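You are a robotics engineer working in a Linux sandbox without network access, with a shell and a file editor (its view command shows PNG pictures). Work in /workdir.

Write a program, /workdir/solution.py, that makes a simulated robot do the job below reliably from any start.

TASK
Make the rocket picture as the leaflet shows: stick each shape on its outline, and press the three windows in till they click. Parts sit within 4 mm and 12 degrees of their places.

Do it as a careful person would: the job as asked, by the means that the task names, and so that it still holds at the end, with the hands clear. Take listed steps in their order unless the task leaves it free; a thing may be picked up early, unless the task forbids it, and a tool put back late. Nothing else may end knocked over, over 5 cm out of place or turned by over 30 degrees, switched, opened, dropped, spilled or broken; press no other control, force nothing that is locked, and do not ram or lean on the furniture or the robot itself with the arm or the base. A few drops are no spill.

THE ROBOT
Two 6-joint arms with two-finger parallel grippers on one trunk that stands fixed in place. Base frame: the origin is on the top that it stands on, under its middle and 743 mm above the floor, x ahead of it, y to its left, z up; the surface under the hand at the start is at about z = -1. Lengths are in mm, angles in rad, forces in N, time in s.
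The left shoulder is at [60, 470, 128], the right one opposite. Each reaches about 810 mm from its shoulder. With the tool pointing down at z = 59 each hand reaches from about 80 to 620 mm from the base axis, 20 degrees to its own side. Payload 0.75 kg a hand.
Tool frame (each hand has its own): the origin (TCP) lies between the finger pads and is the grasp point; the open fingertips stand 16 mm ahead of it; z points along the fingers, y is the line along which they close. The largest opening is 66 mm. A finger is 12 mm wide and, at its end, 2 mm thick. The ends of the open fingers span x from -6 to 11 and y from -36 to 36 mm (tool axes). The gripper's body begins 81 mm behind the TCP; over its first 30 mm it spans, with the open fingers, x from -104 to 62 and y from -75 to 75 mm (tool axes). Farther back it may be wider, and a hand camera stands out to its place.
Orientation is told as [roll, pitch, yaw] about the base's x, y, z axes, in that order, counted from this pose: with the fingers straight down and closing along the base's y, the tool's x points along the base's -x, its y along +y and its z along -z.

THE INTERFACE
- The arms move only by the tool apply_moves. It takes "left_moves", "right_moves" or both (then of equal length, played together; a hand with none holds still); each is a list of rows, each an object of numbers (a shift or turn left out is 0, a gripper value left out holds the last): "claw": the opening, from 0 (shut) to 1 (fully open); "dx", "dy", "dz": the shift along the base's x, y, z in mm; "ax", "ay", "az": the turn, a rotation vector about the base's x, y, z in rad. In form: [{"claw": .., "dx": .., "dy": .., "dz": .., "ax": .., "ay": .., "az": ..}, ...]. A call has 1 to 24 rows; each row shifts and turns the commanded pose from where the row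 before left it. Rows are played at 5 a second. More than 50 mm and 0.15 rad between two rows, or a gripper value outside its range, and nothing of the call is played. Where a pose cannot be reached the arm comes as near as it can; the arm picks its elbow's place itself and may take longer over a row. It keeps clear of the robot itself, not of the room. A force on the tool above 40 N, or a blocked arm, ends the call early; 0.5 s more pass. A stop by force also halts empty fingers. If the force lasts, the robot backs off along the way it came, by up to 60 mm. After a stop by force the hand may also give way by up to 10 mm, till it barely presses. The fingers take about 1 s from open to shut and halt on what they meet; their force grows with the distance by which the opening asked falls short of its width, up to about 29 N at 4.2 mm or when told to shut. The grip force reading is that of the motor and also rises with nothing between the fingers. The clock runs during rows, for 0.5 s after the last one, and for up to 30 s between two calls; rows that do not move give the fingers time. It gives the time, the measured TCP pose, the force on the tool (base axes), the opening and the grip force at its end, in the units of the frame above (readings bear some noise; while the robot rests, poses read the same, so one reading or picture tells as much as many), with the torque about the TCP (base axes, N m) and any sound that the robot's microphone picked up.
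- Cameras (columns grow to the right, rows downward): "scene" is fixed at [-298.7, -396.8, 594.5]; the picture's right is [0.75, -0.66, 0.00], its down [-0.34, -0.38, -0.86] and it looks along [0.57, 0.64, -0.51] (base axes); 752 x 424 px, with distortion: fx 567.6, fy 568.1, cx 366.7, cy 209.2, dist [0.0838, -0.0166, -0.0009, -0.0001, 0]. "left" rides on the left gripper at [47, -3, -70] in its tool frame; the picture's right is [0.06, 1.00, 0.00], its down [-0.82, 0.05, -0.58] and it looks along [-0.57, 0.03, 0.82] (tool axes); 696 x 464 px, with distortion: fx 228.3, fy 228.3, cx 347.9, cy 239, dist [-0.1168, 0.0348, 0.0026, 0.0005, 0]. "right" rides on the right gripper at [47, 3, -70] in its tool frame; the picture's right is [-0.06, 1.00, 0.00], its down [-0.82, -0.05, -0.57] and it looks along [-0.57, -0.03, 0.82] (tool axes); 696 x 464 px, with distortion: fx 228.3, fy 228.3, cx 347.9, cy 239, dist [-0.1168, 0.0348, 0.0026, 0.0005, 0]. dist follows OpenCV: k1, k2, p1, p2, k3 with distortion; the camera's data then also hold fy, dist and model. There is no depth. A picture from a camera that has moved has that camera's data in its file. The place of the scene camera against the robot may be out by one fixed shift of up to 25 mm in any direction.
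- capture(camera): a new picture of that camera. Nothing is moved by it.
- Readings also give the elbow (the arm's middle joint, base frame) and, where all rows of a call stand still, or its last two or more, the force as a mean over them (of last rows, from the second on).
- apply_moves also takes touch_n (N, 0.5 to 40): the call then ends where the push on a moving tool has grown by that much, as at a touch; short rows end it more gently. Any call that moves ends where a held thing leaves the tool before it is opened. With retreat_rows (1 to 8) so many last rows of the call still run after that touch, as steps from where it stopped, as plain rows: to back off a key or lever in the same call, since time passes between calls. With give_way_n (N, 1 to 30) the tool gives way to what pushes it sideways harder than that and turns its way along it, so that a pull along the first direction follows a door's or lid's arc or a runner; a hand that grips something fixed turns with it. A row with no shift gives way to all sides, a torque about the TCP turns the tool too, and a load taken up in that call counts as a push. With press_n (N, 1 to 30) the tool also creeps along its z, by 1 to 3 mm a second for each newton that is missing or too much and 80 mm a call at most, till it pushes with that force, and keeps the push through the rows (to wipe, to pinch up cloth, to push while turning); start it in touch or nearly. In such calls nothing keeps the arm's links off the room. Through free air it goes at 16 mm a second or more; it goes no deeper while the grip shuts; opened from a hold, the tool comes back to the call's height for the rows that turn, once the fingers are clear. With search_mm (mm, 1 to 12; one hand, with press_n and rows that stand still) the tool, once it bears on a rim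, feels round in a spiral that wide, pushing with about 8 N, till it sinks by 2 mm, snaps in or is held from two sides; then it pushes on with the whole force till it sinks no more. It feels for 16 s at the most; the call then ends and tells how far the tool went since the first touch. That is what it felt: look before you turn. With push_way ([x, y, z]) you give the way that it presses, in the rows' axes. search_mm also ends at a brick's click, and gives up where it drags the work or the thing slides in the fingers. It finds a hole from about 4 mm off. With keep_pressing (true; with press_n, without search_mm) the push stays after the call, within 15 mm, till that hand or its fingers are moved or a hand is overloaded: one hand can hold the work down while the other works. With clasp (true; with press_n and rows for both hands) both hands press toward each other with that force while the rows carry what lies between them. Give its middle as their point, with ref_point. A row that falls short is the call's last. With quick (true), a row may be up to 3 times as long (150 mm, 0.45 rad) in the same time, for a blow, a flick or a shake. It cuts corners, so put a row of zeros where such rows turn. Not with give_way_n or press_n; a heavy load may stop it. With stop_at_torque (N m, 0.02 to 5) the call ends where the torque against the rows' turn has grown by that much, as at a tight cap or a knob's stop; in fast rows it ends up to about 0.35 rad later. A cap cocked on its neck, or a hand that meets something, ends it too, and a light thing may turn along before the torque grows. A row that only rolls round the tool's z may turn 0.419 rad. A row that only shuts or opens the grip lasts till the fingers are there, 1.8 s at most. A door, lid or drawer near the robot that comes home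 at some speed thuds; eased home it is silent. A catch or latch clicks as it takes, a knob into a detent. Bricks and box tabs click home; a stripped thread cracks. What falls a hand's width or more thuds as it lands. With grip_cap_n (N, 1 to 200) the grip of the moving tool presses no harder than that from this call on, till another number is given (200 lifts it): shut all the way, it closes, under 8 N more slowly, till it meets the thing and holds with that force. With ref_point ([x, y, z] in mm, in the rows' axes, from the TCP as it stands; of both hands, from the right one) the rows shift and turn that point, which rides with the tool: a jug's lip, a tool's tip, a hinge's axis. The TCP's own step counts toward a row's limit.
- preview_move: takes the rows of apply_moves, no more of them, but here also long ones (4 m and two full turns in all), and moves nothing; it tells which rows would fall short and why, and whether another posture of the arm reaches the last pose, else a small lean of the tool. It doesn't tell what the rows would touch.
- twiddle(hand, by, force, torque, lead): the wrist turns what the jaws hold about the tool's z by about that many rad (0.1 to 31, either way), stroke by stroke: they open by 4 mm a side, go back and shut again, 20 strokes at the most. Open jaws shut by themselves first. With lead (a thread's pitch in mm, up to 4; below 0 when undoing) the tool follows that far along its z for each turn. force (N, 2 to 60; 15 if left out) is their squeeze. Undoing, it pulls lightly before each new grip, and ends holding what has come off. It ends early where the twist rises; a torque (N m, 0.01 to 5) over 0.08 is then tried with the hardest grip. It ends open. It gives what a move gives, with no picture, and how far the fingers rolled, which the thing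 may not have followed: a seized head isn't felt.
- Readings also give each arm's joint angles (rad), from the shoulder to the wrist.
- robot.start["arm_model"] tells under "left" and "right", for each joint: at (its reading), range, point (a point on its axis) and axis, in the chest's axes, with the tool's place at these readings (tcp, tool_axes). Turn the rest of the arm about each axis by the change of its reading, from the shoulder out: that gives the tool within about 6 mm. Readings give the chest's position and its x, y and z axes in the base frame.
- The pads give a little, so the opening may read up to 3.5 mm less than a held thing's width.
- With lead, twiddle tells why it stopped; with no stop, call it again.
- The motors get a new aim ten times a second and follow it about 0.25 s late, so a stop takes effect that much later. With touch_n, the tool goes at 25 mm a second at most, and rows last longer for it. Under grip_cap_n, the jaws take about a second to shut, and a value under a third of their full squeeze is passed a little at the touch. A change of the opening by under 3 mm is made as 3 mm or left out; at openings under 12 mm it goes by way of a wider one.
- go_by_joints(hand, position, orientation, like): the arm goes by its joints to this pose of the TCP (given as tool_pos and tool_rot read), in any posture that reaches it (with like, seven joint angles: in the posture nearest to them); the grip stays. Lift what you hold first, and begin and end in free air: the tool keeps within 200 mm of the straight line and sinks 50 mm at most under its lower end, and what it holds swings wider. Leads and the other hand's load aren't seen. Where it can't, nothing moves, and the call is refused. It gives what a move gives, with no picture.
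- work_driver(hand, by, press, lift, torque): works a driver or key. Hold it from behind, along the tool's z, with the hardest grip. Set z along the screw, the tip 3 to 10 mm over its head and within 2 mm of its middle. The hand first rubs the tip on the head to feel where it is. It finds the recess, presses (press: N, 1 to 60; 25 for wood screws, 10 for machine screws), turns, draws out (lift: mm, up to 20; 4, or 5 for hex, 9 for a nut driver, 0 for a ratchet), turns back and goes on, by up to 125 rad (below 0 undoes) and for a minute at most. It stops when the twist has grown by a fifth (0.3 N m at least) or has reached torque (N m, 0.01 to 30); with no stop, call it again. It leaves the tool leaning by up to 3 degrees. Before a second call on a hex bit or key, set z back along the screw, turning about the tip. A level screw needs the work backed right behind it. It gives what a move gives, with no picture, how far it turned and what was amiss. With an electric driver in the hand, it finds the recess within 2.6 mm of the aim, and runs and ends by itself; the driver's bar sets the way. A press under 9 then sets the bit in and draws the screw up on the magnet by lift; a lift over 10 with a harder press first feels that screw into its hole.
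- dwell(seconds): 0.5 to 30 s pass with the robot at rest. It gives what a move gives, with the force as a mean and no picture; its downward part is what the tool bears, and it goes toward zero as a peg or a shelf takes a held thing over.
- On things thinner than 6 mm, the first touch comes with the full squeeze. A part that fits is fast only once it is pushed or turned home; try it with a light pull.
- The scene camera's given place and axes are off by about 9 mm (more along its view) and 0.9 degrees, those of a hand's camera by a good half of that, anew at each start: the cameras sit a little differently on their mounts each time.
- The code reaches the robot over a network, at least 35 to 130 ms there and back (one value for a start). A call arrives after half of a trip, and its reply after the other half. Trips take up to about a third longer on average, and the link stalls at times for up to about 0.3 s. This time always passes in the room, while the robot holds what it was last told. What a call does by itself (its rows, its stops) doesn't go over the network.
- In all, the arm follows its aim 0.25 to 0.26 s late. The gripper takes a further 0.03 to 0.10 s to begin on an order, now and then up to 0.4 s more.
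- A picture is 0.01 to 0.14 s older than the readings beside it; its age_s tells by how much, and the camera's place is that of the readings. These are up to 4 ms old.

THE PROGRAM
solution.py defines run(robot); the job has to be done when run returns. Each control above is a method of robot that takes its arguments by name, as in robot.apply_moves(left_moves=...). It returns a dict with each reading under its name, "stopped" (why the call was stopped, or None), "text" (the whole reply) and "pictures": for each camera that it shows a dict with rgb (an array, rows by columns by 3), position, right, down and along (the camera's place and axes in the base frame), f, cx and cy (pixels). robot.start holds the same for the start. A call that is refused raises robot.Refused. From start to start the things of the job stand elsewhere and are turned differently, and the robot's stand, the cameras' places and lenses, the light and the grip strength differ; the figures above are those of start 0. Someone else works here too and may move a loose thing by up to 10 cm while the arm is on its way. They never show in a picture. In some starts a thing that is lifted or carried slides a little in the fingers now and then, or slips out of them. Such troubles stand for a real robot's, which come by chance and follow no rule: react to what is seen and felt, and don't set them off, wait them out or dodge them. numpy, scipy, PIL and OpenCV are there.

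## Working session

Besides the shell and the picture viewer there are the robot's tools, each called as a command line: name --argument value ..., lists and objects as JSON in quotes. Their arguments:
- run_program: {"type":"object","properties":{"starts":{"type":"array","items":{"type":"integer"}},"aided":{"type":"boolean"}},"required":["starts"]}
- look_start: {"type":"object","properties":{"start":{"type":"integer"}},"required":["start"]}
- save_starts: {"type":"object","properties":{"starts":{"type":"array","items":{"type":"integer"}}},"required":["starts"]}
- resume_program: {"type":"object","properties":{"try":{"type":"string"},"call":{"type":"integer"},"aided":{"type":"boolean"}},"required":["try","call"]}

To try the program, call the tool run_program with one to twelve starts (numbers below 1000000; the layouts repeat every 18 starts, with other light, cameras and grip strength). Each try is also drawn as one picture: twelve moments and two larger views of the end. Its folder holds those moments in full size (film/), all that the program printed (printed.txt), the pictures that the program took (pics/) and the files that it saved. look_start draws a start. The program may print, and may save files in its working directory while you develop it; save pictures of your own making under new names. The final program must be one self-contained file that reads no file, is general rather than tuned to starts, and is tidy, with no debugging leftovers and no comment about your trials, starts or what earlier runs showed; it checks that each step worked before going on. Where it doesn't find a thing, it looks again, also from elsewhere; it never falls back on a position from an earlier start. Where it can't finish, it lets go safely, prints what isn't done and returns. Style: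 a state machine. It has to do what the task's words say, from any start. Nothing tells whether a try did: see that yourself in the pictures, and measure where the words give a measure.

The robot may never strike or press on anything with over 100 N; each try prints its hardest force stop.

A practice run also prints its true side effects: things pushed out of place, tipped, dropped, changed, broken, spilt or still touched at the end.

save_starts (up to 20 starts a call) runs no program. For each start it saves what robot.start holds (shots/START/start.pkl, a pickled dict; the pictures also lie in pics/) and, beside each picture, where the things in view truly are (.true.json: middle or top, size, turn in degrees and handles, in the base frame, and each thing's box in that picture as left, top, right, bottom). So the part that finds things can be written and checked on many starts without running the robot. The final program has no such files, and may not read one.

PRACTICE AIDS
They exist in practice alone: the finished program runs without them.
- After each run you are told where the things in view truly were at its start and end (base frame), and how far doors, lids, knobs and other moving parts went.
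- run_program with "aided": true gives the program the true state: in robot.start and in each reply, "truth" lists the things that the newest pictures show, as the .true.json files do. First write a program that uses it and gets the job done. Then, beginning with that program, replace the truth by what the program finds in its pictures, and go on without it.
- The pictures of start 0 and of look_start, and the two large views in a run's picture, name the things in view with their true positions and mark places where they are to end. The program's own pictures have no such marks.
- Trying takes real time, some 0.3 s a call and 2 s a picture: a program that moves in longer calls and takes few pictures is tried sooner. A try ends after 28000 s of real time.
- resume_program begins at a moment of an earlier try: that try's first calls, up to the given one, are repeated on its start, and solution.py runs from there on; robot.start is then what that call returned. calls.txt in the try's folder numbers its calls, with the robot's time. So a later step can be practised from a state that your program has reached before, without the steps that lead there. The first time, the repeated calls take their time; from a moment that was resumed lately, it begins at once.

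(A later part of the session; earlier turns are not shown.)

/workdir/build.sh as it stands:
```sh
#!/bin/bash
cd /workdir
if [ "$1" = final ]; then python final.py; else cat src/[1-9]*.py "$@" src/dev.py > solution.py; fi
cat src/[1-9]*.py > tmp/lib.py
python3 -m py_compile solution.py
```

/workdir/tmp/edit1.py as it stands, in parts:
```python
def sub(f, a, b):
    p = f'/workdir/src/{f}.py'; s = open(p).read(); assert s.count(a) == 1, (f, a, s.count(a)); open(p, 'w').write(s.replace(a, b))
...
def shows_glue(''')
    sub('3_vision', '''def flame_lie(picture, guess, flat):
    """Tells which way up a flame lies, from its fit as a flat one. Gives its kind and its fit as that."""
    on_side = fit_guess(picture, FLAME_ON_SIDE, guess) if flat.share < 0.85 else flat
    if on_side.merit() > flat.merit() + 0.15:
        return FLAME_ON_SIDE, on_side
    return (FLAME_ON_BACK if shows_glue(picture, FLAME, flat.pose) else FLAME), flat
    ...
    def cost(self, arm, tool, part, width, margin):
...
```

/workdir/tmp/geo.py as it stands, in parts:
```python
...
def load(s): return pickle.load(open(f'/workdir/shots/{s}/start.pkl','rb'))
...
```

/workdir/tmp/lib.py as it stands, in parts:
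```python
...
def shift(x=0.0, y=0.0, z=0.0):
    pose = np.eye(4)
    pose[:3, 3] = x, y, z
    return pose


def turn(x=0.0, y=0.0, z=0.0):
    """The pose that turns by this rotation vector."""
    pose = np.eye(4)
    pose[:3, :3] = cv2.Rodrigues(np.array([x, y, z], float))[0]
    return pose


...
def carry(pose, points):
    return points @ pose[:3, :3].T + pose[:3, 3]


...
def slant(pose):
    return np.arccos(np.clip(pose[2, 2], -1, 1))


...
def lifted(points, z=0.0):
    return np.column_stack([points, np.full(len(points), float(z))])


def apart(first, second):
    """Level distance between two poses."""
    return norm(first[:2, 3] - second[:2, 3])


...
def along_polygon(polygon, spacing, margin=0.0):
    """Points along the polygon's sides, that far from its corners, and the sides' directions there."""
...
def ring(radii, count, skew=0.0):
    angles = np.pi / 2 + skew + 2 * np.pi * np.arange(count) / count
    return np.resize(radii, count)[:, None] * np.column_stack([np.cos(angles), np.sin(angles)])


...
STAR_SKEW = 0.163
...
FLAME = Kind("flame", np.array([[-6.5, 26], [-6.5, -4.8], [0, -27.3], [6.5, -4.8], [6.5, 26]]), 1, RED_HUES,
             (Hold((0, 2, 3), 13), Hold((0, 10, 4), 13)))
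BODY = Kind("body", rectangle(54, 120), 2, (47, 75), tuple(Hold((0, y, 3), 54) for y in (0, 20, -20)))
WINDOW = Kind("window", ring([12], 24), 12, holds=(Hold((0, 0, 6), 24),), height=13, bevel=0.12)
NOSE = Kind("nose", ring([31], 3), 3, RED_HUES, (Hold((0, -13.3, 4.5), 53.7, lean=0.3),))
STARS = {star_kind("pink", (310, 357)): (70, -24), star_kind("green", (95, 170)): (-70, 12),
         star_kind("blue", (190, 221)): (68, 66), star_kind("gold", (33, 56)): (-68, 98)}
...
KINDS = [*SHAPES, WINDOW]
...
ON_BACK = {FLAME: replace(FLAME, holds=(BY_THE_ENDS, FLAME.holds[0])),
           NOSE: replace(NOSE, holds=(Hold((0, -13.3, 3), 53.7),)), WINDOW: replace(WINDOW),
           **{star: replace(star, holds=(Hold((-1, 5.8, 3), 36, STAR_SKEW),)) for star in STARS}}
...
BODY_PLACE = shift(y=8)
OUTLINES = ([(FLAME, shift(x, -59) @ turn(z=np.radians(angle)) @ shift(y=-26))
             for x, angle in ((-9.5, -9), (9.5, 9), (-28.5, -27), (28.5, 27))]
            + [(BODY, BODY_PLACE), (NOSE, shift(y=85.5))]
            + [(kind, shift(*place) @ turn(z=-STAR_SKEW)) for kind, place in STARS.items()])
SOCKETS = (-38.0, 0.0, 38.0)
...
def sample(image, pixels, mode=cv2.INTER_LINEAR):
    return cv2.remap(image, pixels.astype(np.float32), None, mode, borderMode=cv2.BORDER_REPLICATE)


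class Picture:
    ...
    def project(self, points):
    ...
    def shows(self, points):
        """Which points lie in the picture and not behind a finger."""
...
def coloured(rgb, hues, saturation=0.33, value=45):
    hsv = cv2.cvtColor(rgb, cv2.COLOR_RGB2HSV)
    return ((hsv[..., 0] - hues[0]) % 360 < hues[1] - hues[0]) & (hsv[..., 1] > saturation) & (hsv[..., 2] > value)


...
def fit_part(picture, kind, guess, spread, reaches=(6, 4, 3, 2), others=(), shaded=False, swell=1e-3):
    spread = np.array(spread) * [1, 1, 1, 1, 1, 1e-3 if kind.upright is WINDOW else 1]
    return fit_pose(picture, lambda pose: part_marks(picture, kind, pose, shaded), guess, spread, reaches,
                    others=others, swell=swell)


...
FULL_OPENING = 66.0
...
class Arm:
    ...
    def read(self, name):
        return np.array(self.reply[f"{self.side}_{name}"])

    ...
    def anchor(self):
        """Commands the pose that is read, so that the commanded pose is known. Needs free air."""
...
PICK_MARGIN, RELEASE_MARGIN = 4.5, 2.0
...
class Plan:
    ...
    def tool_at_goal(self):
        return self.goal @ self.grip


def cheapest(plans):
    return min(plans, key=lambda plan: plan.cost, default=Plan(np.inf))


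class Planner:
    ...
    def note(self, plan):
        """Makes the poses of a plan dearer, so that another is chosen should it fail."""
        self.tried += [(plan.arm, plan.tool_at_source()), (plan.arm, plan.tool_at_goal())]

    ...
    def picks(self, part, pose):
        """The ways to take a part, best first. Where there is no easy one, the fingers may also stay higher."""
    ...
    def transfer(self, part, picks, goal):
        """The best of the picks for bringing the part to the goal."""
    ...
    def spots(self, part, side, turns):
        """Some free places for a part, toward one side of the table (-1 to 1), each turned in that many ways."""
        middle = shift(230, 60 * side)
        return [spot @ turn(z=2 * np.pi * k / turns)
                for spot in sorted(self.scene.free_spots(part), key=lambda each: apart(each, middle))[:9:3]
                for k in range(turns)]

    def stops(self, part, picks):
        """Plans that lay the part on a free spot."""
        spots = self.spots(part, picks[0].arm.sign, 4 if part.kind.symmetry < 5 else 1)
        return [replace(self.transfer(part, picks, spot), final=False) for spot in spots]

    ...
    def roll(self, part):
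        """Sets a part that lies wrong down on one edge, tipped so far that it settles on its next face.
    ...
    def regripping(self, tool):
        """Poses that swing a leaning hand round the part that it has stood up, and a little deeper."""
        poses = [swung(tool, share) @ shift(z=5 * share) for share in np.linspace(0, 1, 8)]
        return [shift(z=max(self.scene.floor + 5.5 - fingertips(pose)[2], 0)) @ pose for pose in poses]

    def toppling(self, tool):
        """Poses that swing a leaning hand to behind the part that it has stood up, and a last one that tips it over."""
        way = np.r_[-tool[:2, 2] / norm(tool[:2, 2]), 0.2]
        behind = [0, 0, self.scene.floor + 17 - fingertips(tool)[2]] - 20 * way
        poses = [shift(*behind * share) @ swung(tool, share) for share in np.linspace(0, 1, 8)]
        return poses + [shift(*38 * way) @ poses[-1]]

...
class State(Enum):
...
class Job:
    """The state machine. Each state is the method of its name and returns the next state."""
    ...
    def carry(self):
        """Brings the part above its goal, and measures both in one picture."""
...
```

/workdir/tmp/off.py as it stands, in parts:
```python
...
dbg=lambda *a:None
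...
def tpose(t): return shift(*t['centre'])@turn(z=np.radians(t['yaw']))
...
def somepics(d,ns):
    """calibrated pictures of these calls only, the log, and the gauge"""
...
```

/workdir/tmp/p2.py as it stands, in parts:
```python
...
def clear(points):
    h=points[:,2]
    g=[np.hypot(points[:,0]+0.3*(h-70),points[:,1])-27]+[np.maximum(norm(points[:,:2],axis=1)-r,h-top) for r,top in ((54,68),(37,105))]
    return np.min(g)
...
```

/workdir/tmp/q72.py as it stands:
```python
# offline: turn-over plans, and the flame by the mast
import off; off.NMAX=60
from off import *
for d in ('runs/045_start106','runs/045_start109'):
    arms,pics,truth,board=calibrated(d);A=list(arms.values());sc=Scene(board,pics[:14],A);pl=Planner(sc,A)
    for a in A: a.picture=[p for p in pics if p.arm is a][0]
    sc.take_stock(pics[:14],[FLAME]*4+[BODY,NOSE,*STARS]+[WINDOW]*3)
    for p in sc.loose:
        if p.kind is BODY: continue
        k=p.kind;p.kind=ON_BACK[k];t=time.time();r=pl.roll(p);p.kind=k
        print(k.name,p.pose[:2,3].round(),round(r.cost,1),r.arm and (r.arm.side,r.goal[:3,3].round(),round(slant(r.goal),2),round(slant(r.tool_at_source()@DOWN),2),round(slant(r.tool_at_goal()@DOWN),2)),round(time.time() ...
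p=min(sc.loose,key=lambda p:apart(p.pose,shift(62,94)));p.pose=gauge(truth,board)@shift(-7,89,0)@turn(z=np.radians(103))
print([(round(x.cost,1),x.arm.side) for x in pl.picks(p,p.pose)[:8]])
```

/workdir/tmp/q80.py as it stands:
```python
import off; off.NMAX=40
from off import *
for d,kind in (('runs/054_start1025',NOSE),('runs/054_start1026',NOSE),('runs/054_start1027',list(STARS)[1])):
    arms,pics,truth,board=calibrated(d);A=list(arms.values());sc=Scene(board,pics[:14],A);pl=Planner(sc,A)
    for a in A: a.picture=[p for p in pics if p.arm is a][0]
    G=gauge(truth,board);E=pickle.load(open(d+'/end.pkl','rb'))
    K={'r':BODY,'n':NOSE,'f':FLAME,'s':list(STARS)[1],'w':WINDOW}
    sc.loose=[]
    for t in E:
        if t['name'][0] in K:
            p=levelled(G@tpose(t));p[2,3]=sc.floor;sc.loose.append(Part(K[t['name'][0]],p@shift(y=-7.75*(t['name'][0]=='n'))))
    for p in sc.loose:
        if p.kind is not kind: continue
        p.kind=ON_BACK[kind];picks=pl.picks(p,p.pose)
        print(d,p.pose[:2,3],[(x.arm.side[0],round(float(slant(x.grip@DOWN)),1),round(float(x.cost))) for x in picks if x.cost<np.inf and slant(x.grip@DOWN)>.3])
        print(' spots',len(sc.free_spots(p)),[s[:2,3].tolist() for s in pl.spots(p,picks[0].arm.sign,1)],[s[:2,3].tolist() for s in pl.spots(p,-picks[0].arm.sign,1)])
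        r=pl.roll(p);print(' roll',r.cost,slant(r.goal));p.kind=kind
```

```bash
cd /workdir/tmp && cat > ed82.py <<'EOF'
from edit1 import sub
sub('6_plan', '''        plans = [self.transfer(part, picks, spot @ tipped) for spot in self.spots(part, picks[0].arm.sign, 8)]
        plans = [replace(plan, final=False) for plan in plans if plan.cost < np.inf]
        for plan in plans:
            arm, tool = plan.arm, plan.tool_at_goal()
            if kind.upright is WINDOW:
                plan.cost += self.cost(arm, self.regripping(tool)[-1], part, plan.width, PICK_MARGIN)
            elif kind.upright is not FLAME:
                plan.cost += self.cost(arm, shift(z=-8) @ self.toppling(tool)[-2], part, 0, FULL_OPENING / 2)
        return cheapest(plans) if cheapest(plans).cost < np.inf else cheapest(self.stops(part, picks))
''', '''        for side in picks[0].arm.sign * np.array([2, 4, -2]):
            plans = [self.transfer(part, picks, spot @ tipped) for spot in self.spots(part, side, 8)]
            best = cheapest(replace(plan, cost=plan.cost + self.swing_cost(part, plan), final=False)
                            for plan in plans if plan.cost < np.inf)
            if best.cost < np.inf:
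                return best
        return cheapest(self.stops(part, picks))

    def swing_cost(self, part, plan):
        """How awkward it is to bring down a part that the plan stands on its edge. A flame falls by itself."""
        kind, tool = part.kind.upright, plan.tool_at_goal()
        if kind is FLAME:
            return 0
        if kind is WINDOW:
            return self.cost(plan.arm, self.regripping(tool)[-1], part, plan.width, PICK_MARGIN)
        return self.cost(plan.arm, shift(z=-8) @ self.toppling(tool)[-2], part, 0, FULL_OPENING / 2)
''')
sub('6_plan', '''toward one side of the table (-1 to 1), each turned''', '''that many hands' widths to the left, each turned''')
EOF
python ed82.py && cd .. && timeout 500 python tmp/q80.py | grep roll;  timeout 500 python tmp/q72.py | cut -c1-150; grep -n -B12 -A12 "stopped" runs/054_start1027/dbg.txt | grep -v seen | cut -c1-150 | head -60
```

```text
 roll 28.547245693417867 1.4
 roll 0.009782905868346525 0.0
 roll 9.610772161032509 1.4
 roll 9.814538925995398 1.4
 roll 9.855742406119822 1.4
 roll 9.611258244980636 1.4
flame [302. 278.] 8.1 ('left', array([260., 190.,   3.]), np.float64(1.2), np.float64(0.4), np.float64(0.8)) 1.2
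flame [193. 276.] 8.1 ('left', array([260., 190.,   3.]), np.float64(1.2), np.float64(0.4), np.float64(0.8)) 1.3
flame [ 43. 126.] 1.6 ('left', array([140., 200.,  -3.]), np.float64(0.0), np.float64(0.2), np.float64(0.2)) 4.6
flame [ 99. -98.] 13.6 ('right', array([300., -90.,   3.]), np.float64(1.2), np.float64(0.4), np.float64(0.8)) 1.7
nose [ 376. -104.] 24.2 ('right', array([ 326., -120.,   12.]), np.float64(1.4), np.float64(0.6), np.float64(0.8)) 2.5
pink star [131. 284.] 9.7 ('left', array([258., 218.,  12.]), np.float64(1.4), np.float64(0.4), np.float64(1.0)) 3.3
green star [ 243. -138.] 9.6 ('right', array([ 246., -100.,   12.]), np.float64(1.4), np.float64(0.4), np.float64(1.0)) 4.0
blue star [196. 181.] 9.8 ('left', array([258., 218.,  12.]), np.float64(1.4), np.float64(0.4), np.float64(1.0)) 3.8
gold star [ 345. -195.] 9.5 ('right', array([306., -80.,  12.]), np.float64(1.4), np.float64(0.4), np.float64(1.0)) 3.1
window [ 398. -277.] 16.9 ('right', array([260., -80.,   8.]), np.float64(1.4), np.float64(0.6), np.float64(0.8)) 4.4
window [ 484. -172.] 16.6 ('right', array([260., -80.,   8.]), np.float64(1.4), np.float64(0.6), np.float64(0.8)) 4.3
window [81.  9.] 17.0 ('left', array([280., 180.,   8.]), np.float64(1.4), np.float64(0.6), np.float64(0.8)) 3.8
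flame [ 328. -160.] 8.0 ('right', array([ 300., -130.,    6.]), np.float64(1.2), np.float64(0.4), np.float64(0.8)) 1.4
flame [475. 177.] 8.6 ('left', array([260., 150.,   6.]), np.float64(1.2), np.float64(0.4), np.float64(0.8)) 1.3
flame [ 304. -319.] 21.9 ('right', array([147., -93.,   5.]), np.float64(1.2), np.float64(0.4), np.float64(0.8)) 1.4
flame [64. 92.] 5.5 ('left', array([180., 100.,  -1.]), np.float64(0.0), np.float64(0.2), np.float64(0.2)) 3.1
nose [ 439. -243.] 24.2 ('right', array([ 202., -222.,   16.]), np.float64(1.4), np.float64(0.6), np.float64(0.8)) 4.4
pink star [353. 147.] 9.6 ('left', array([286., 160.,  15.]), np.float64(1.4), np.float64(0.4), np.float64(1.0)) 3.2
green star [ 382. -159.] 9.8 ('right', array([ 218., -198.,   15.]), np.float64(1.4), np.float64(0.4), np.float64(1.0)) 3.5
blue star [146.  35.] 9.7 ('left', array([286., 160.,  15.]), np.float64(1.4), np.float64(0.4), np.float64(1.0)) 4.3
gold star [ 291. -237.] 9.8 ('right', array([ 218., -198.,   15.]), np.float64(1.4), np.float64(0.4), np.float64(1.0)) 3.6
window [ 439. -166.] 16.5 ('right', array([ 280., -100.,   12.]), np.float64(1.4), np.float64(0.6), np.float64(0.8)) 4.0
window [ 238. -154.] 16.5 ('right', array([ 240., -120.,   12.]), np.float64(1.4), np.float64(0.6), np.float64(0.8)) 5.0
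window [160. -30.] 17.0 ('left', array([260., 120.,  12.]), np.float64(1.4), np.float64(0.6), np.float64(0.8)) 5.8
[(np.float64(17.2), 'left'), (np.float64(18.5), 'left'), (np.float64(19.5), 'left'), (np.float64(20.2), 'left'), (np.float64(22.8), 'left'), (np.float
387-[324] PICK flame
388-[326]   descend [ 0.56 -0.19 -0.59]
389-[327]   grip 35.0 21.0 0.0
390-[327] LIFT flame
391-[328] CARRY flame
392-[329]   travel [-0.52 -0.26 -0.96 -0.19  0.08  0.08]
393-[330]   loose fit 0.39 0.9183673469387755
394-[330]   held [ 1.32  0.44 -1.66 -0.68 -1.14 11.66] 45 0.92 34.0
395-[330] LAY_DOWN flame
396-[331]   descend [ 0.21 -0.73 -0.61]
397-[332]   lower 4.6 2 [-0.34 -0.39  1.17] [ 0.29 -0.83 -6.24]
398-[333]   lower 0 4 [ 0.16 -0.73  2.61] [-0.26 -2.18 -2.03]
399:[334]   >> {'stopped': 'stopped in row 7 (right hand): the held thing left the tool; the commanded pose is now the measured one', 'stopped in row 
400:[334] !! stopped stopped in row 7 (right hand): the held thing left the tool; the commanded pose is now the measured one
401-[334] RECOVER flame
402-[336] PUT_BACK flame
403-[337]   travel [ 0.21 -0.9  -2.29 -0.37  0.13 -0.54]
404-[337] LAY_DOWN flame
405-[338]   descend [-0.88 -2.03 -1.  ]
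406-[339]   lower 5.0 2 [ 0.14 -0.28  0.91] [-0.23 -2.82 -8.18]
407-[340]   lower 0 4 [-0.42 -1.51  3.23] [-0.99 -2.96 -3.23]
408-[341]   lower 0 4 [-1.37 -3.    7.04] [ 0.  -0.1 -0. ]
409-[342]   lower 0 0 [0.37 0.14 0.33] [ 0.1  -0.23 -0.11]
410-[344] LOOK_ROUND flame
411-[345]   travel [-0.15 -0.34  2.03  0.09 -0.06 -0.1 ]
--
640-[491] INSPECT flame
641-[492]   travel [ 1.27 -0.91 -0.77 -0.28 -0.08  0.08]
644-[494]   travel [-1.45 -1.11  0.35 -0.44  0.2  -0.13]
647-[495]   crossing [ 0.1  -0.   -1.06] 0.11 -0.2
648-[495] PICK flame
649-[497]   descend [-0.43 -0.56 -0.7 ]
650-[498]   grip 52.2 20.0 0.6
651-[498] LIFT flame
652:[499]   >> {'stopped': 'stopped in row 9 (right hand): the held thing left the tool; the commanded pose is now the measured one', 'stopped in row 
653:[499] !! stopped stopped in row 9 (right hand): the held thing left the tool; the commanded pose is now the measured one
654-[499] RECOVER flame
655-[501] FIND_BOARD flame
656-[502]   travel [ 0.04  1.53  2.62  0.15 -0.28 -0.07]
657-[503]   board [-1.62 -2.67 -1.52 -0.05 -0.04  0.1 ] 591 0.99
658-[503] LOOK_ROUND flame
659-[505]   travel [-0.24 -1.63 -2.9  -0.36  0.52 -0.16]
662-[506] CHOOSE flame
663-[507]   plan 24.476460686757473
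664-[507] INSPECT flame
665-[508]   travel [-1.26 -0.33 -1.53 -0.45  0.13 -0.11]
```

```bash
cd /workdir/tmp && cat > ed83.py <<'EOF'
from edit1 import sub
sub('6_plan', '''    def spots(self, part, side, turns):
        """Some free places for a part, that many hands' widths to the left, each turned in that many ways."""
        middle = shift(230, 60 * side)
''', '''    def spots(self, part, y, turns):
        """Some free places for a part, before the robot at about this y, each turned in that many ways."""
        middle = shift(230, y)
''')
sub('6_plan', 'self.spots(part, picks[0].arm.sign, 4 if', 'self.spots(part, 60 * picks[0].arm.sign, 4 if')
sub('6_plan', '''        for side in picks[0].arm.sign * np.array([2, 4, -2]):
            plans = [self.transfer(part, picks, spot @ tipped) for spot in self.spots(part, side, 8)]''','''        for y in picks[0].arm.sign * np.array([120, 240, -120]):
            plans = [self.transfer(part, picks, spot @ tipped) for spot in self.spots(part, y, 8)]''')
EOF
python ed83.py; cd ..; ls runs/*/log.pkl | wc -l; ls runs/*/log.pkl | cut -d/ -f2 | tr '\n' ' '; nproc; df -h /workdir | tail -1
cat > tmp/q81.py <<'EOF'
# offline: colour and glue checks on logged CHECK/REVIEW pictures
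from off import *
import re
from multiprocessing import Pool
def margins(picture, kind, pose):
    spots = carry(pose, lifted(0.6 * along_polygon(kind.outline, 6)[0], kind.height))
    rgb, shown = sample(picture.rgb, picture.project(spots)[None]), picture.shows(spots)
    right = ~coloured(rgb, BODY.hues) if kind is WINDOW else coloured(rgb, kind.hues, 0.2)
    return int(right[0, shown].sum()), int(shown.sum())
def one(d):
    D=open(d+'/dbg.txt').read().splitlines();J=[]
    for l in D:
        m=re.match(r'\[(\d+)\]   placed \[(.*)\] (\S+) (\d+) (\S+) (\S+) (.*)',l)
        if m and float(m[5])>0.5: J.append((int(m[1]),next(k for k in KINDS if k.name==m[7])))
    pics,log,G=somepics(d,{n for n,k in J});o=[]
    for n,k in J:
        if n not in pics or 'truth' not in log[n]['r']: continue
        p=pics[n];T=[t for t in log[n]['r']['truth'] if t['name'][0]=={'b':'r'}.get(k.name.split()[-1][0],k.name.split()[-1][0])]
        c=pickle.load(open(d+'/cal.pkl','rb'))['board']
        places=[c@q for kk,q in OUTLINES if kk is k] or [c@BODY_PLACE@shift(y=y) for y in SOCKETS]
        T=[t for t in T if min(apart(G@tpose(t),q) for q in places)<12]
        if not T: continue
        t=min(T,key=lambda t:apart(G@tpose(t),p.tool))
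        g=G@tpose(t)@shift(y={'s':-1.81,'n':-7.75}.get(t['name'][0],0),z=-k.height/2)@turn(z=-STAR_SKEW*(t['name'][0]=='s'))
        f=max((fit_part(p,k,g@shift(*w),[3,3,.3,.01,.01,.1],(6,4,2,2),[],False,0.5) for w in [(0,0),*ring([4],4)]),key=lambda e:e.count)
        if f.share<.5: continue
        o.append((d[5:],n,k.name,*margins(p,k,f.pose),bool(shows_glue(p,k,f.pose)),t['tilt']))
    return o
if __name__=='__main__':
    ds=[f[:-8] for f in sorted(glob.glob('runs/03[6-9]*/log.pkl')+glob.glob('runs/04[0-2]*/log.pkl'))]
    with Pool(4) as P: R=sum(P.map(one,ds),[])
    print(len(ds),len(R))
    for k in KINDS:
        v=np.array([r[3]/max(r[4],1) for r in R if r[2]==k.name]);print(k.name,len(v),np.sort(v)[:6], np.median(v))
    for r in R:
        if r[5] or r[3]<0.7*r[4] or r[4]<3: print(r)
EOF
OMP_NUM_THREADS=1 timeout 560 python tmp/q81.py | head -70
```

```text
136
003_start7 004_start14 004_start7 005_start11 006_start1 006_start11 006_start13 007_start18 008_start19 008_start20 008_start21 008_start24 008_start25 008_start26 008_start28 008_start32 008_start33 008_start34 008_start35 008_start36 009_start18 010_start18 011_start18 012_start18 013_start18 014_start18 015_start18 015_start19 016_start18 016_start19 017_start20 017_start21 017_start22 017_start23 017_start24 017_start25 018_start21 018_start23 019_start25 019_start26 019_start27 019_start28 019_start29 019_start30 020_start26 021_start26 022_start26 022_start31 022_start32 022_start33 022_start34 022_start35 023_start26 023_start31 023_start32 023_start33 023_start34 023_start35 024_start35 025_start35 026_start26 027_start26 028_start20 028_start31 028_start33 028_start35 029_start37 029_start39 029_start40 029_start41 029_start42 029_start43 030_start40 030_start43 030_start44 030_start45 030_start47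 032_start1001 032_start1007 032_start1008 032_start46 033_start0 033_start1 033_start2 033_start3 034_start1001 034_start1003 034_start1012 034_start1014 034_start1016 034_start46 035_start1014 036_start1014 037_start1003 037_start1012 037_start1014 037_start1016 037_start46 038_start48 038_start49 038_start50 038_start51 038_start52 038_start53 039_start45 039_start47 039_start48 039_start51 039_start52 039_start53 040_start54 040_start55 040_start56 040_start57 040_start58 040_start59 041_start60 041_start61 041_start62 041_start63 041_start64 041_start65 042_start66 042_start67 042_start70 042_start71 045_start106 045_start109 052_start1020 052_start1021 053_start1022 053_start1023 053_start1024 054_start1025 054_start1026 054_start1027 2
/dev/vda        252G   14G   69G  17% /multiprocessing.pool.RemoteTraceback: 
"""
Traceback (most recent call last):
  File "/workdir/tmp/q81.py", line 15, in one
    pics,log,G=somepics(d,{n for n,k in J});o=[]
               ~~~~~~~~^^^^^^^^^^^^^^^^^^^^
  File "/workdir/tmp/off.py", line 52, in somepics
    log=pickle.load(open(d+'/log.pkl','rb'));c=pickle.load(open(d+'/cal.pkl','rb'));rb=Fake(log[0]['r']);arms={s:Arm(rb,s) for s in('left','right')};pics={}
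                                                           ~~~~^^^^^^^^^^^^^^^^^^^
FileNotFoundError: [Errno 2] No such file or directory: 'runs/036_start1014/cal.pkl'
"""

The above exception was the direct cause of the following exception:

Traceback (most recent call last):
  File "/workdir/tmp/q81.py", line 31, in <module>
    with Pool(4) as P: R=sum(P.map(one,ds),[])
                             ~~~~~^^^^^^^^
FileNotFoundError: [Errno 2] No such file or directory: 'runs/036_start1014/cal.pkl'
```

```bash
cd /workdir; sed -i "s/03\[6-9\]/03[7-9]/; s/Pool(4)/Pool(2)/" tmp/q81.py; OMP_NUM_THREADS=1 timeout 560 python tmp/q81.py 2>&1 | tail -60
```

```text
33 784
flame 332 [1. 1. 1. 1. 1. 1.] 1.0
body 75 [0.76 0.76 0.76 0.76 0.76 0.76] 1.0
nose 82 [1. 1. 1. 1. 1. 1.] 1.0
pink star 51 [1. 1. 1. 1. 1. 1.] 1.0
green star 55 [1. 1. 1. 1. 1. 1.] 1.0
blue star 47 [1. 1. 1. 1. 1. 1.] 1.0
gold star 51 [1. 1. 1. 1. 1. 1.] 1.0
window 91 [1. 1. 1. 1. 1. 1.] 1.0
```

```bash
cd /workdir; cat > tmp/e41.py <<'EOF'

# a window, a star, the nose and a flame are turned over; then the whole job is done
LIMIT = 3600
INVERT = set(); _sg = shows_glue; _choose = Job.choose
def shows_glue(picture, kind, pose): return _sg(picture, kind, pose) != (kind in INVERT)
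def _c(self):
    if not hasattr(self, 'todo'):
        self.todo = [next(p for p in self.scene.loose if p.kind is k) for k in (WINDOW, list(STARS)[int(self.scene.board[0, 3]) % 4], NOSE, FLAME)]; self.cur = None
    if self.todo is None: return _choose(self)
    self.step = self.steps[0]; self.after_laying = State.CHOOSE
    if self.cur and (slant(self.plan.goal) > 1 and self.laid or self.step.tries > 3):
        dbg('RESULT', self.cur.kind.name); self.cur = None
    if self.cur is None:
        INVERT.clear(); self.step.tries = 0; self.planner.tried.clear()
        if not self.todo:
            print([(t['name'][:4], t['tilt']) for t in self.robot.capture(camera='scene')['truth'] if t['tilt'] > 30])
            self.todo = None; return State.SEARCH
        self.cur = self.todo.pop(0)
        if self.cur.kind.upright is not WINDOW: INVERT.add(self.cur.kind.upright)
        self.cur.kind = ON_BACK[self.cur.kind.upright]
    self.step.tries += 1; self.arm.anchor(); self.laid = False
    self.part = self.cur; self.plan = self.planner.roll(self.part); dbg('  plan', self.plan.cost)
    self.planner.note(self.plan)
    return State.INSPECT
_lay = Job.lay_down
def _l(self):
    self.laid = True; return _lay(self)
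Job.choose = _c; Job.lay_down = _l
EOF
./build.sh tmp/e41.py
```

```text
(no output)
```

run_program --starts '[1028,1029,1030,1031]' --aided true

```text
start 1028: the program ran to its end; ended at 1727 s after 763 calls; force stops 0; side effects: none; picture: runs/055_start1028/film.png
truly, at the start (base frame, mm): picture board middle [347.0, 19.0, -6.0], turned -95.0 degrees; rocket body middle [361.0, 203.0, -3.0], turned -7.0 degrees; nose cone middle [349.0, -240.0, -3.0], turned 56.0 degrees; flame shape middle [499.0, 170.0, -3.0], turned 165.0 degrees; flame shape middle [362.0, 292.0, -3.0], turned -100.0 degrees; flame shape middle [167.0, 160.0, -4.0], turned 92.0 degrees; flame shape middle [71.0, -113.0, -4.0], turned -128.0 degrees; star shape middle [267.0, -156.0, -3.0], turned 134.0 degrees; star shape middle [160.0, 280.0, -4.0], turned -94.0 degrees; star shape middle [149.0, -131.0, -4.0], turned -178.0 degrees; star shape middle [472.0, 268.0, -3.0], turned -94.0 degrees; window disc middle [427.0, -159.0, -1.0], turned 94.0 degrees; window disc middle [191.0, -318.0, -3.0], turned 153.0 degrees; window disc middle [173.0, 89.0, -3.0], turned -79.0 degrees; leaflet middle [613.0, 5.0, 124.0], turned -96.0 degrees; letter tile middle [289.0, -387.0, 18.0], turned -96.0 degrees
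truly, at the end (base frame, mm): picture board middle [341.0, 25.0, -6.0], turned -95.0 degrees; rocket body middle [348.0, 24.0, 1.0], turned 85.0 degrees; nose cone middle [422.0, 11.0, 1.0], turned 145.0 degrees; flame shape middle [263.0, 73.0, 1.0], turned -123.0 degrees; flame shape middle [255.0, -8.0, 1.0], turned -68.0 degrees; flame shape middle [261.0, 45.0, 1.0], turned -104.0 degrees; flame shape middle [256.0, 18.0, 1.0], turned -85.0 degrees; star shape middle [444.0, 81.0, 1.0], turned -167.0 degrees; star shape middle [399.0, -48.0, 1.0], turned 49.0 degrees; star shape middle [358.0, 95.0, 1.0], turned 48.0 degrees; star shape middle [312.0, -46.0, 1.0], turned -167.0 degrees; window disc middle [386.0, 20.0, 9.0], turned -50.0 degrees; window disc middle [348.0, 24.0, 9.0], turned -123.0 degrees; window disc middle [310.0, 27.0, 9.0], turned -83.0 degrees; letter tile middle [370.0, -427.0, 18.0], turned -96.0 degrees; letter tile middle [283.0, -449.0, 18.0], turned -96.0 degrees
[]
JUDGE 13/13 r1.0/0 n0.3/0 f0.8/1 f0.6/0 f3.3/0 f1.0/1 s1.7/0 s0.8/0 s0.3/1 s1.7/0 w1.3/15 w1.0/15 w1.3/15

start 1029: the program ran to its end; ended at 1788 s after 769 calls; force stops 0; side effects: none; picture: runs/055_start1029/film.png
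truly, at the start (base frame, mm): picture board middle [253.0, 139.0, 1.0], turned -78.0 degrees; rocket body middle [283.0, 344.0, 4.0], turned -54.0 degrees; nose cone middle [355.0, -114.0, 4.0], turned 36.0 degrees; flame shape middle [285.0, 435.0, 4.0], turned 83.0 degrees; flame shape middle [147.0, 352.0, 4.0], turned 149.0 degrees; flame shape middle [150.0, -30.0, 4.0], turned 26.0 degrees; flame shape middle [19.0, 141.0, 2.0], turned 123.0 degrees; star shape middle [222.0, -224.0, 2.0], turned -77.0 degrees; star shape middle [39.0, 309.0, 2.0], turned -102.0 degrees; star shape middle [186.0, -147.0, 4.0], turned -118.0 degrees; star shape middle [197.0, 421.0, 4.0], turned 63.0 degrees; window disc middle [193.0, -8.0, 5.0], turned 161.0 degrees; window disc middle [387.0, -24.0, 5.0], turned -9.0 degrees; window disc middle [283.0, -15.0, 5.0], turned -172.0 degrees; letter tile middle [324.0, -258.0, 24.0], turned -78.0 degrees; letter tile middle [241.0, -275.0, 24.0], turned -78.0 degrees
truly, at the end (base frame, mm): picture board middle [249.0, 138.0, 1.0], turned -78.0 degrees; rocket body middle [255.0, 140.0, 8.0], turned 102.0 degrees; nose cone middle [341.0, 157.0, 8.0], turned -78.0 degrees; flame shape middle [176.0, 81.0, 8.0], turned -51.0 degrees; flame shape middle [160.0, 160.0, 8.0], turned -106.0 degrees; flame shape middle [162.0, 133.0, 8.0], turned -88.0 degrees; flame shape middle [167.0, 107.0, 8.0], turned -69.0 degrees; star shape middle [332.0, 222.0, 8.0], turned -150.0 degrees; star shape middle [329.0, 84.0, 8.0], turned -79.0 degrees; star shape middle [245.0, 207.0, 8.0], turned 138.0 degrees; star shape middle [238.0, 65.0, 8.0], turned 65.0 degrees; window disc middle [255.0, 140.0, 16.0], turned -158.0 degrees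; window disc middle [292.0, 147.0, 16.0], turned 156.0 degrees; window disc middle [218.0, 132.0, 16.0], turned 167.0 degrees; letter tile middle [349.0, -380.0, 24.0], turned -78.0 degrees; letter tile middle [266.0, -397.0, 24.0], turned -78.0 degrees
[]
Stopped in STICK: stopped in row 7 (left hand): the held thing left the tool; the commanded pose is now the measured one
Stopped in CARRY: stopped in row 24 (right hand): the held thing left the tool; the commanded pose is now the measured one
JUDGE 13/13 r1.9/0 n0.9/0 f1.1/0 f0.4/1 f1.5/1 f2.0/0 s1.4/0 s1.6/1 s0.6/0 s0.5/1 w1.9/15 w2.1/15 w1.7/15

start 1030: the program ran to its end; ended at 1500 s after 633 calls; force stops 0; side effects: none; picture: runs/055_start1030/film.png
truly, at the start (base frame, mm): picture board middle [279.0, 55.0, -6.0], turned -83.0 degrees; rocket body middle [331.0, 262.0, -3.0], turned 10.0 degrees; nose cone middle [376.0, -240.0, -3.0], turned 6.0 degrees; flame shape middle [86.0, 296.0, -4.0], turned 121.0 degrees; flame shape middle [206.0, 384.0, -5.0], turned 68.0 degrees; flame shape middle [40.0, 82.0, -5.0], turned -154.0 degrees; flame shape middle [420.0, -137.0, -3.0], turned -3.0 degrees; star shape middle [366.0, -134.0, -3.0], turned -77.0 degrees; star shape middle [325.0, 380.0, -3.0], turned 176.0 degrees; star shape middle [262.0, -202.0, -3.0], turned 97.0 degrees; star shape middle [236.0, 265.0, -3.0], turned -46.0 degrees; window disc middle [392.0, -84.0, -2.0], turned -173.0 degrees; window disc middle [186.0, -99.0, -2.0], turned 39.0 degrees; window disc middle [295.0, -85.0, -2.0], turned -100.0 degrees; leaflet middle [548.0, 88.0, 123.0], turned -83.0 degrees; letter tile middle [319.0, -347.0, 17.0], turned -83.0 degrees
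truly, at the end (base frame, mm): picture board middle [279.0, 52.0, -6.0], turned -83.0 degrees; rocket body middle [287.0, 53.0, 1.0], turned 97.0 degrees; nose cone middle [208.0, -180.0, -3.0], turned 91.0 degrees; flame shape middle [197.0, 27.0, 1.0], turned -73.0 degrees; flame shape middle [193.0, 55.0, 1.0], turned -92.0 degrees; flame shape middle [191.0, 82.0, 1.0], turned -109.0 degrees; flame shape middle [203.0, 2.0, 1.0], turned -56.0 degrees; star shape middle [366.0, -134.0, -3.0], turned -77.0 degrees; star shape middle [210.0, 201.0, -3.0], turned -89.0 degrees; star shape middle [262.0, -202.0, -3.0], turned 97.0 degrees; star shape middle [236.0, 265.0, -3.0], turned -46.0 degrees; window disc middle [249.0, 48.0, 8.0], turned -165.0 degrees; window disc middle [287.0, 53.0, 8.0], turned 106.0 degrees; window disc middle [325.0, 58.0, 8.0], turned -94.0 degrees; letter tile middle [327.0, -408.0, 17.0], turned -83.0 degrees; letter tile middle [334.0, -470.0, 17.0], turned -83.0 degrees
[('nose', 180), ('flam', 90), ('star', 180), ('wind', 180)]
Not done: nose, pink star, green star, blue star, gold star
JUDGE 8/13 r0.1/0 n284.0/54!! f1.3/1 f0.3/0 f1.5/1 f0.6/0 s127.5/6!! s107.7/6!! s181.4/36!! s148.7/35!! w0.4/14 w0.1/14 w0.5/14

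start 1031: the program ran to its end; ended at 1743 s after 771 calls; force stops 0; side effects: none; picture: runs/055_start1031/film.png
truly, at the start (base frame, mm): picture board middle [313.0, 52.0, -6.0], turned -83.0 degrees; rocket body middle [250.0, 334.0, -3.0], turned 2.0 degrees; nose cone middle [126.0, -156.0, -4.0], turned -173.0 degrees; flame shape middle [225.0, 190.0, -3.0], turned -15.0 degrees; flame shape middle [88.0, 35.0, -4.0], turned 124.0 degrees; flame shape middle [130.0, -277.0, -4.0], turned 121.0 degrees; flame shape middle [302.0, -97.0, -3.0], turned 56.0 degrees; star shape middle [367.0, -211.0, -3.0], turned 23.0 degrees; star shape middle [371.0, 224.0, -3.0], turned -28.0 degrees; star shape middle [278.0, -289.0, -3.0], turned -75.0 degrees; star shape middle [371.0, 348.0, -3.0], turned 65.0 degrees; window disc middle [354.0, -148.0, -1.0], turned 6.0 degrees; window disc middle [444.0, -142.0, -1.0], turned -93.0 degrees; window disc middle [272.0, -219.0, -1.0], turned 133.0 degrees; leaflet middle [580.0, 97.0, 123.0], turned -81.0 degrees; letter tile middle [269.0, -368.0, 18.0], turned -82.0 degrees
truly, at the end (base frame, mm): picture board middle [312.0, 51.0, -6.0], turned -83.0 degrees; rocket body middle [318.0, 52.0, 1.0], turned 97.0 degrees; nose cone middle [396.0, 55.0, 1.0], turned 157.0 degrees; flame shape middle [225.0, 53.0, 1.0], turned -92.0 degrees; flame shape middle [224.0, 81.0, 1.0], turned -110.0 degrees; flame shape middle [228.0, 27.0, 1.0], turned -74.0 degrees; flame shape middle [233.0, 0.0, 1.0], turned -56.0 degrees; star shape middle [402.0, 131.0, 1.0], turned -83.0 degrees; star shape middle [386.0, -7.0, 1.0], turned -83.0 degrees; star shape middle [315.0, 122.0, 1.0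], turned -12.0 degrees; star shape middle [298.0, -23.0, 1.0], turned -155.0 degrees; window disc middle [281.0, 47.0, 9.0], turned -163.0 degrees; window disc middle [356.0, 57.0, 9.0], turned -87.0 degrees; window disc middle [318.0, 52.0, 9.0], turned -101.0 degrees; letter tile middle [361.0, -418.0, 18.0], turned -82.0 degrees; letter tile middle [277.0, -429.0, 18.0], turned -82.0 degrees
[('nose', 180), ('flam', 90), ('wind', 180)]
JUDGE 13/13 r1.9/0 n2.3/0 f1.7/0 f1.5/0 f1.6/0 f2.6/0 s0.9/0 s2.0/0 s1.9/1 s0.5/0 w1.3/15 w1.7/15 w1.9/15
```

```bash
cd /workdir; cp final_a.py solution.py; for s in 1028 1029 1030 1031; do echo $s; grep -E "^\[[0-9]+\] [A-Z_]+ " runs/055_start$s/dbg.txt | awk '{k=$3; if(k!=p) printf "\n  %s: ", k; p=k; printf "%s ", substr($2,1,3)}' | cut -c1-420; echo; done; grep -A100000 "CHOOSE nose" runs/055_start1030/dbg.txt | grep -E "plans|nose|crossing|grip" | head -60 | cut -c1-130
```

```text
1028

  None: SUR CHO 
  flame: INS PIC LIF CAR LAY TUR LOO CHO 
  window: RES 
  flame: INS PIC LIF CAR LAY TIP LOO CHO 
  gold: RES 
  flame: INS FIN LOO CHO INS FIN LOO CHO INS CHO INS FIN LOO CHO 
  nose: RES 
  flame: INS PIC LIF CAR LAY LOO CHO RES SEA CHO INS PIC LIF CAR STI CHE TIC CHO INS PIC LIF CAR STI CHE TIC CHO INS PIC LIF CAR STI CHE CHO INS PIC LIF CAR STI CHE TIC CHO INS PIC LIF CAR LAY LOO CHO INS PIC LIF CAR LAY LOO CHO INS PIC LIF CAR LAY LOO CHO INS PIC LIF CAR STI CHE TIC CHO 
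  body: INS PIC LIF CAR STI CHE TIC CHO 
  window: INS PIC LIF CAR INS CHE PRE TIC CHO INS PIC LIF CAR INS CHE PRE CHO INS CHO INS PIC LIF CAR LAY LOO CHO INS PIC LIF CAR INS CHE PRE TIC CHO INS PIC LIF CAR LAY TUR LOO CHO INS PIC LIF CAR INS CHE PRE TIC CHO 
  nose: INS PIC LIF CAR STI CHE TIC CHO 
  pink: INS PIC LIF CAR STI CHE TIC CHO 
  green: INS PIC LIF CAR STI CHE TIC CHO 
  blue: INS PIC LIF CAR STI CHE TIC CHO 
  gold: INS PIC LIF CAR LAY TIP LOO CHO INS PIC LIF CAR STI CHE TIC CHO 
  None: REV WIT 

1029

  None: SUR CHO 
  flame: INS PIC LIF CAR LAY TUR LOO CHO 
  window: RES 
  flame: INS PIC LIF CAR LAY TIP LOO CHO 
  blue: RES 
  flame: INS PIC LIF CAR LAY TIP LOO CHO 
  nose: RES 
  flame: INS PIC LIF CAR LAY LOO CHO RES SEA CHO INS PIC LIF CAR STI CHE TIC CHO INS PIC LIF CAR STI CHE TIC CHO INS PIC LIF CAR STI CHE TIC CHO INS PIC LIF CAR LAY LOO CHO INS PIC LIF CAR LAY LOO CHO INS PIC LIF CAR LAY LOO CHO INS PIC LIF CAR STI CHE TIC CHO 
  body: INS PIC LIF CAR STI CHE TIC CHO 
  window: INS PIC LIF CAR INS CHE PRE TIC CHO INS PIC LIF CAR INS CHE PRE TIC CHO INS PIC LIF CAR INS CHE PRE CHO INS CHO INS PIC LIF CAR LAY TUR LOO CHO INS PIC LIF CAR INS CHE PRE TIC CHO 
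  nose: INS FIN LOO CHO INS PIC LIF CAR LAY TIP LOO CHO INS PIC LIF CAR STI REC FIN LOO CHO INS PIC LIF CAR STI CHE TIC CHO 
  pink: INS PIC LIF CAR STI CHE TIC CHO 
  green: INS PIC LIF CAR STI CHE TIC CHO 
  blue: INS PIC LIF CAR REC FIN LOO CHO INS PIC LIF CAR STI CHE TIC CHO 
  gold: INS PIC LIF CAR LAY CHO INS PIC LIF CAR STI CHE TIC CHO 
  None: REV WIT 

1030

  None: SUR CHO 
  flame: INS PIC LIF CAR LAY TUR LOO CHO 
  window: RES 
  flame: INS PIC LIF CAR LAY TIP LOO CHO 
  blue: RES 
  flame: INS PIC LIF CAR LAY TIP LOO CHO 
  nose: RES 
  flame: INS PIC LIF CAR LAY LOO CHO RES SEA CHO INS PIC LIF CAR STI CHE TIC CHO INS PIC LIF CAR STI CHE TIC CHO INS PIC LIF CAR STI CHE TIC CHO INS PIC LIF CAR LAY LOO CHO INS PIC LIF CAR LAY LOO CHO INS PIC LIF CAR LAY LOO CHO INS PIC LIF CAR STI CHE TIC CHO 
  body: INS PIC LIF CAR STI CHE TIC CHO 
  window: INS PIC LIF CAR INS CHE PRE CHO INS CHO INS PIC LIF CAR LAY TUR LOO CHO INS PIC LIF CAR INS CHE PRE TIC CHO INS CHO INS FIN LOO CHO INS PIC LIF CAR INS CHE PRE TIC CHO INS PIC LIF CAR INS CHE PRE TIC CHO 
  nose: INS CHO INS CHO INS CHO INS CHO INS CHO INS CHO INS FIN LOO CHO INS CHO INS CHO INS CHO INS CHO INS CHO INS CHO INS FIN LOO CHO INS CHO INS CHO WIT 

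1031

  None: SUR CHO 
  flame: INS PIC LIF CAR LAY TUR LOO CHO 
  window: RES 
  flame: INS PIC CHO INS CHO INS PIC LIF CAR LAY TIP LOO CHO 
  gold: RES 
  flame: INS PIC LIF CAR LAY TIP LOO CHO 
  nose: RES 
  flame: INS PIC LIF CAR LAY LOO CHO INS PIC LIF CAR LAY LOO CHO RES SEA CHO INS PIC LIF CAR STI CHE TIC CHO INS FIN LOO CHO INS PIC LIF CAR STI CHE TIC CHO INS PIC LIF CAR STI CHE TIC CHO INS PIC LIF CAR LAY LOO CHO INS PIC LIF CAR LAY LOO CHO INS PIC LIF CAR LAY LOO CHO INS PIC LIF CAR STI CHE TIC CHO 
  body: INS PIC LIF CAR STI CHE TIC CHO 
  window: INS PIC LIF CAR INS CHE PRE CHO INS CHO INS PIC LIF CAR LAY TUR LOO CHO INS PIC LIF CAR INS CHE PRE TIC CHO INS PIC LIF CAR INS CHE PRE TIC CHO INS PIC LIF CAR INS CHE PRE TIC CHO 
  nose: INS PIC LIF CAR LAY TIP LOO CHO INS PIC LIF CAR LAY CHO INS PIC LIF CAR STI CHE TIC CHO 
  pink: INS PIC LIF CAR STI CHE TIC CHO 
  green: INS PIC LIF CAR STI CHE TIC CHO 
  blue: INS PIC LIF CAR STI CHE TIC CHO 
  gold: INS PIC LIF CAR STI CHE TIC CHO 
  None: REV WIT 

[548] CHOOSE nose
[549]   plans [(9.9, True)]
[549] INSPECT nose
[555]   seen nose BACK [-0.9  -1.99 -0.59 -0.26  0.33  0.43] 0.85
[555] CHOOSE nose
[556]   plans [(24.6, False)]
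[556] INSPECT nose
[561]   seen nose [ 2.69  4.05  1.24  0.59 -0.16 -0.25] 0.59
[561] CHOOSE nose
[562]   plans [(9.3, True)]
[562] INSPECT nose
[567]   seen nose BACK [-2.61 -3.71 -0.94 -0.23  0.33  0.24] 0.83
[567] CHOOSE nose
[568]   plans [(25.0, False)]
[568] INSPECT nose
[574]   seen nose [ 1.44  2.35 -0.02 -0.03  0.15 -0.35] 0.59
[574] CHOOSE nose
[575]   plans [(12.0, False)]
[575] INSPECT nose
[578]   seen nose BACK [ 1.09 -2.25 -0.83 -0.38 -0.69 -0.03] 0.86
[578] CHOOSE nose
[579]   plans [(25.3, False)]
[579] INSPECT nose
[581] FIND_BOARD nose
[586] LOOK_ROUND nose
[591]   seen nose BACK [-1.67  2.59  2.17 -0.    0.03  0.27] 0.88
[591] CHOOSE nose
[592]   plans [(28.8, False)]
[592] INSPECT nose
[594]   seen nose [-0.05 -0.77 -1.02 -0.08  0.1  -0.27] 0.58
[594] CHOOSE nose
[595]   plans [(14.4, True)]
[595] INSPECT nose
[597]   seen nose BACK [ 1.45  0.59  0.21  0.34 -0.13  0.22] 0.87
[597] CHOOSE nose
[598]   plans [(29.1, False)]
[598] INSPECT nose
[600]   seen nose [ 0.68  1.01  0.46  0.4  -0.09  0.05] 0.62
[600] CHOOSE nose
[601]   plans [(12.3, False)]
[601] INSPECT nose
[604]   seen nose BACK [-1.25  0.74 -0.8   0.6   0.07 -0.2 ] 0.89
[604] CHOOSE nose
[605]   plans [(48.7, False)]
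[605] INSPECT nose
[607]   seen nose [-1.08 -2.24 -0.26 -0.16  0.34 -0.09] 0.6
[607] CHOOSE nose
[608]   plans [(12.5, False)]
[608] INSPECT nose
[611]   seen nose BACK [ 0.92 -2.69 -0.86 -0.34 -0.52  0.08] 0.86
[611] CHOOSE nose
[612]   plans [(49.0, False)]
[612] INSPECT nose
[614] FIND_BOARD nose
[619] LOOK_ROUND nose
[624]   seen nose BACK [-0.42  3.21  1.99 -0.    0.02  0.17] 0.87
[624] CHOOSE nose
[625]   plans [(100.9, False)]
[625] INSPECT nose
[627]   seen nose [-0.11 -0.59 -1.07 -0.12  0.28 -0.26] 0.57
```

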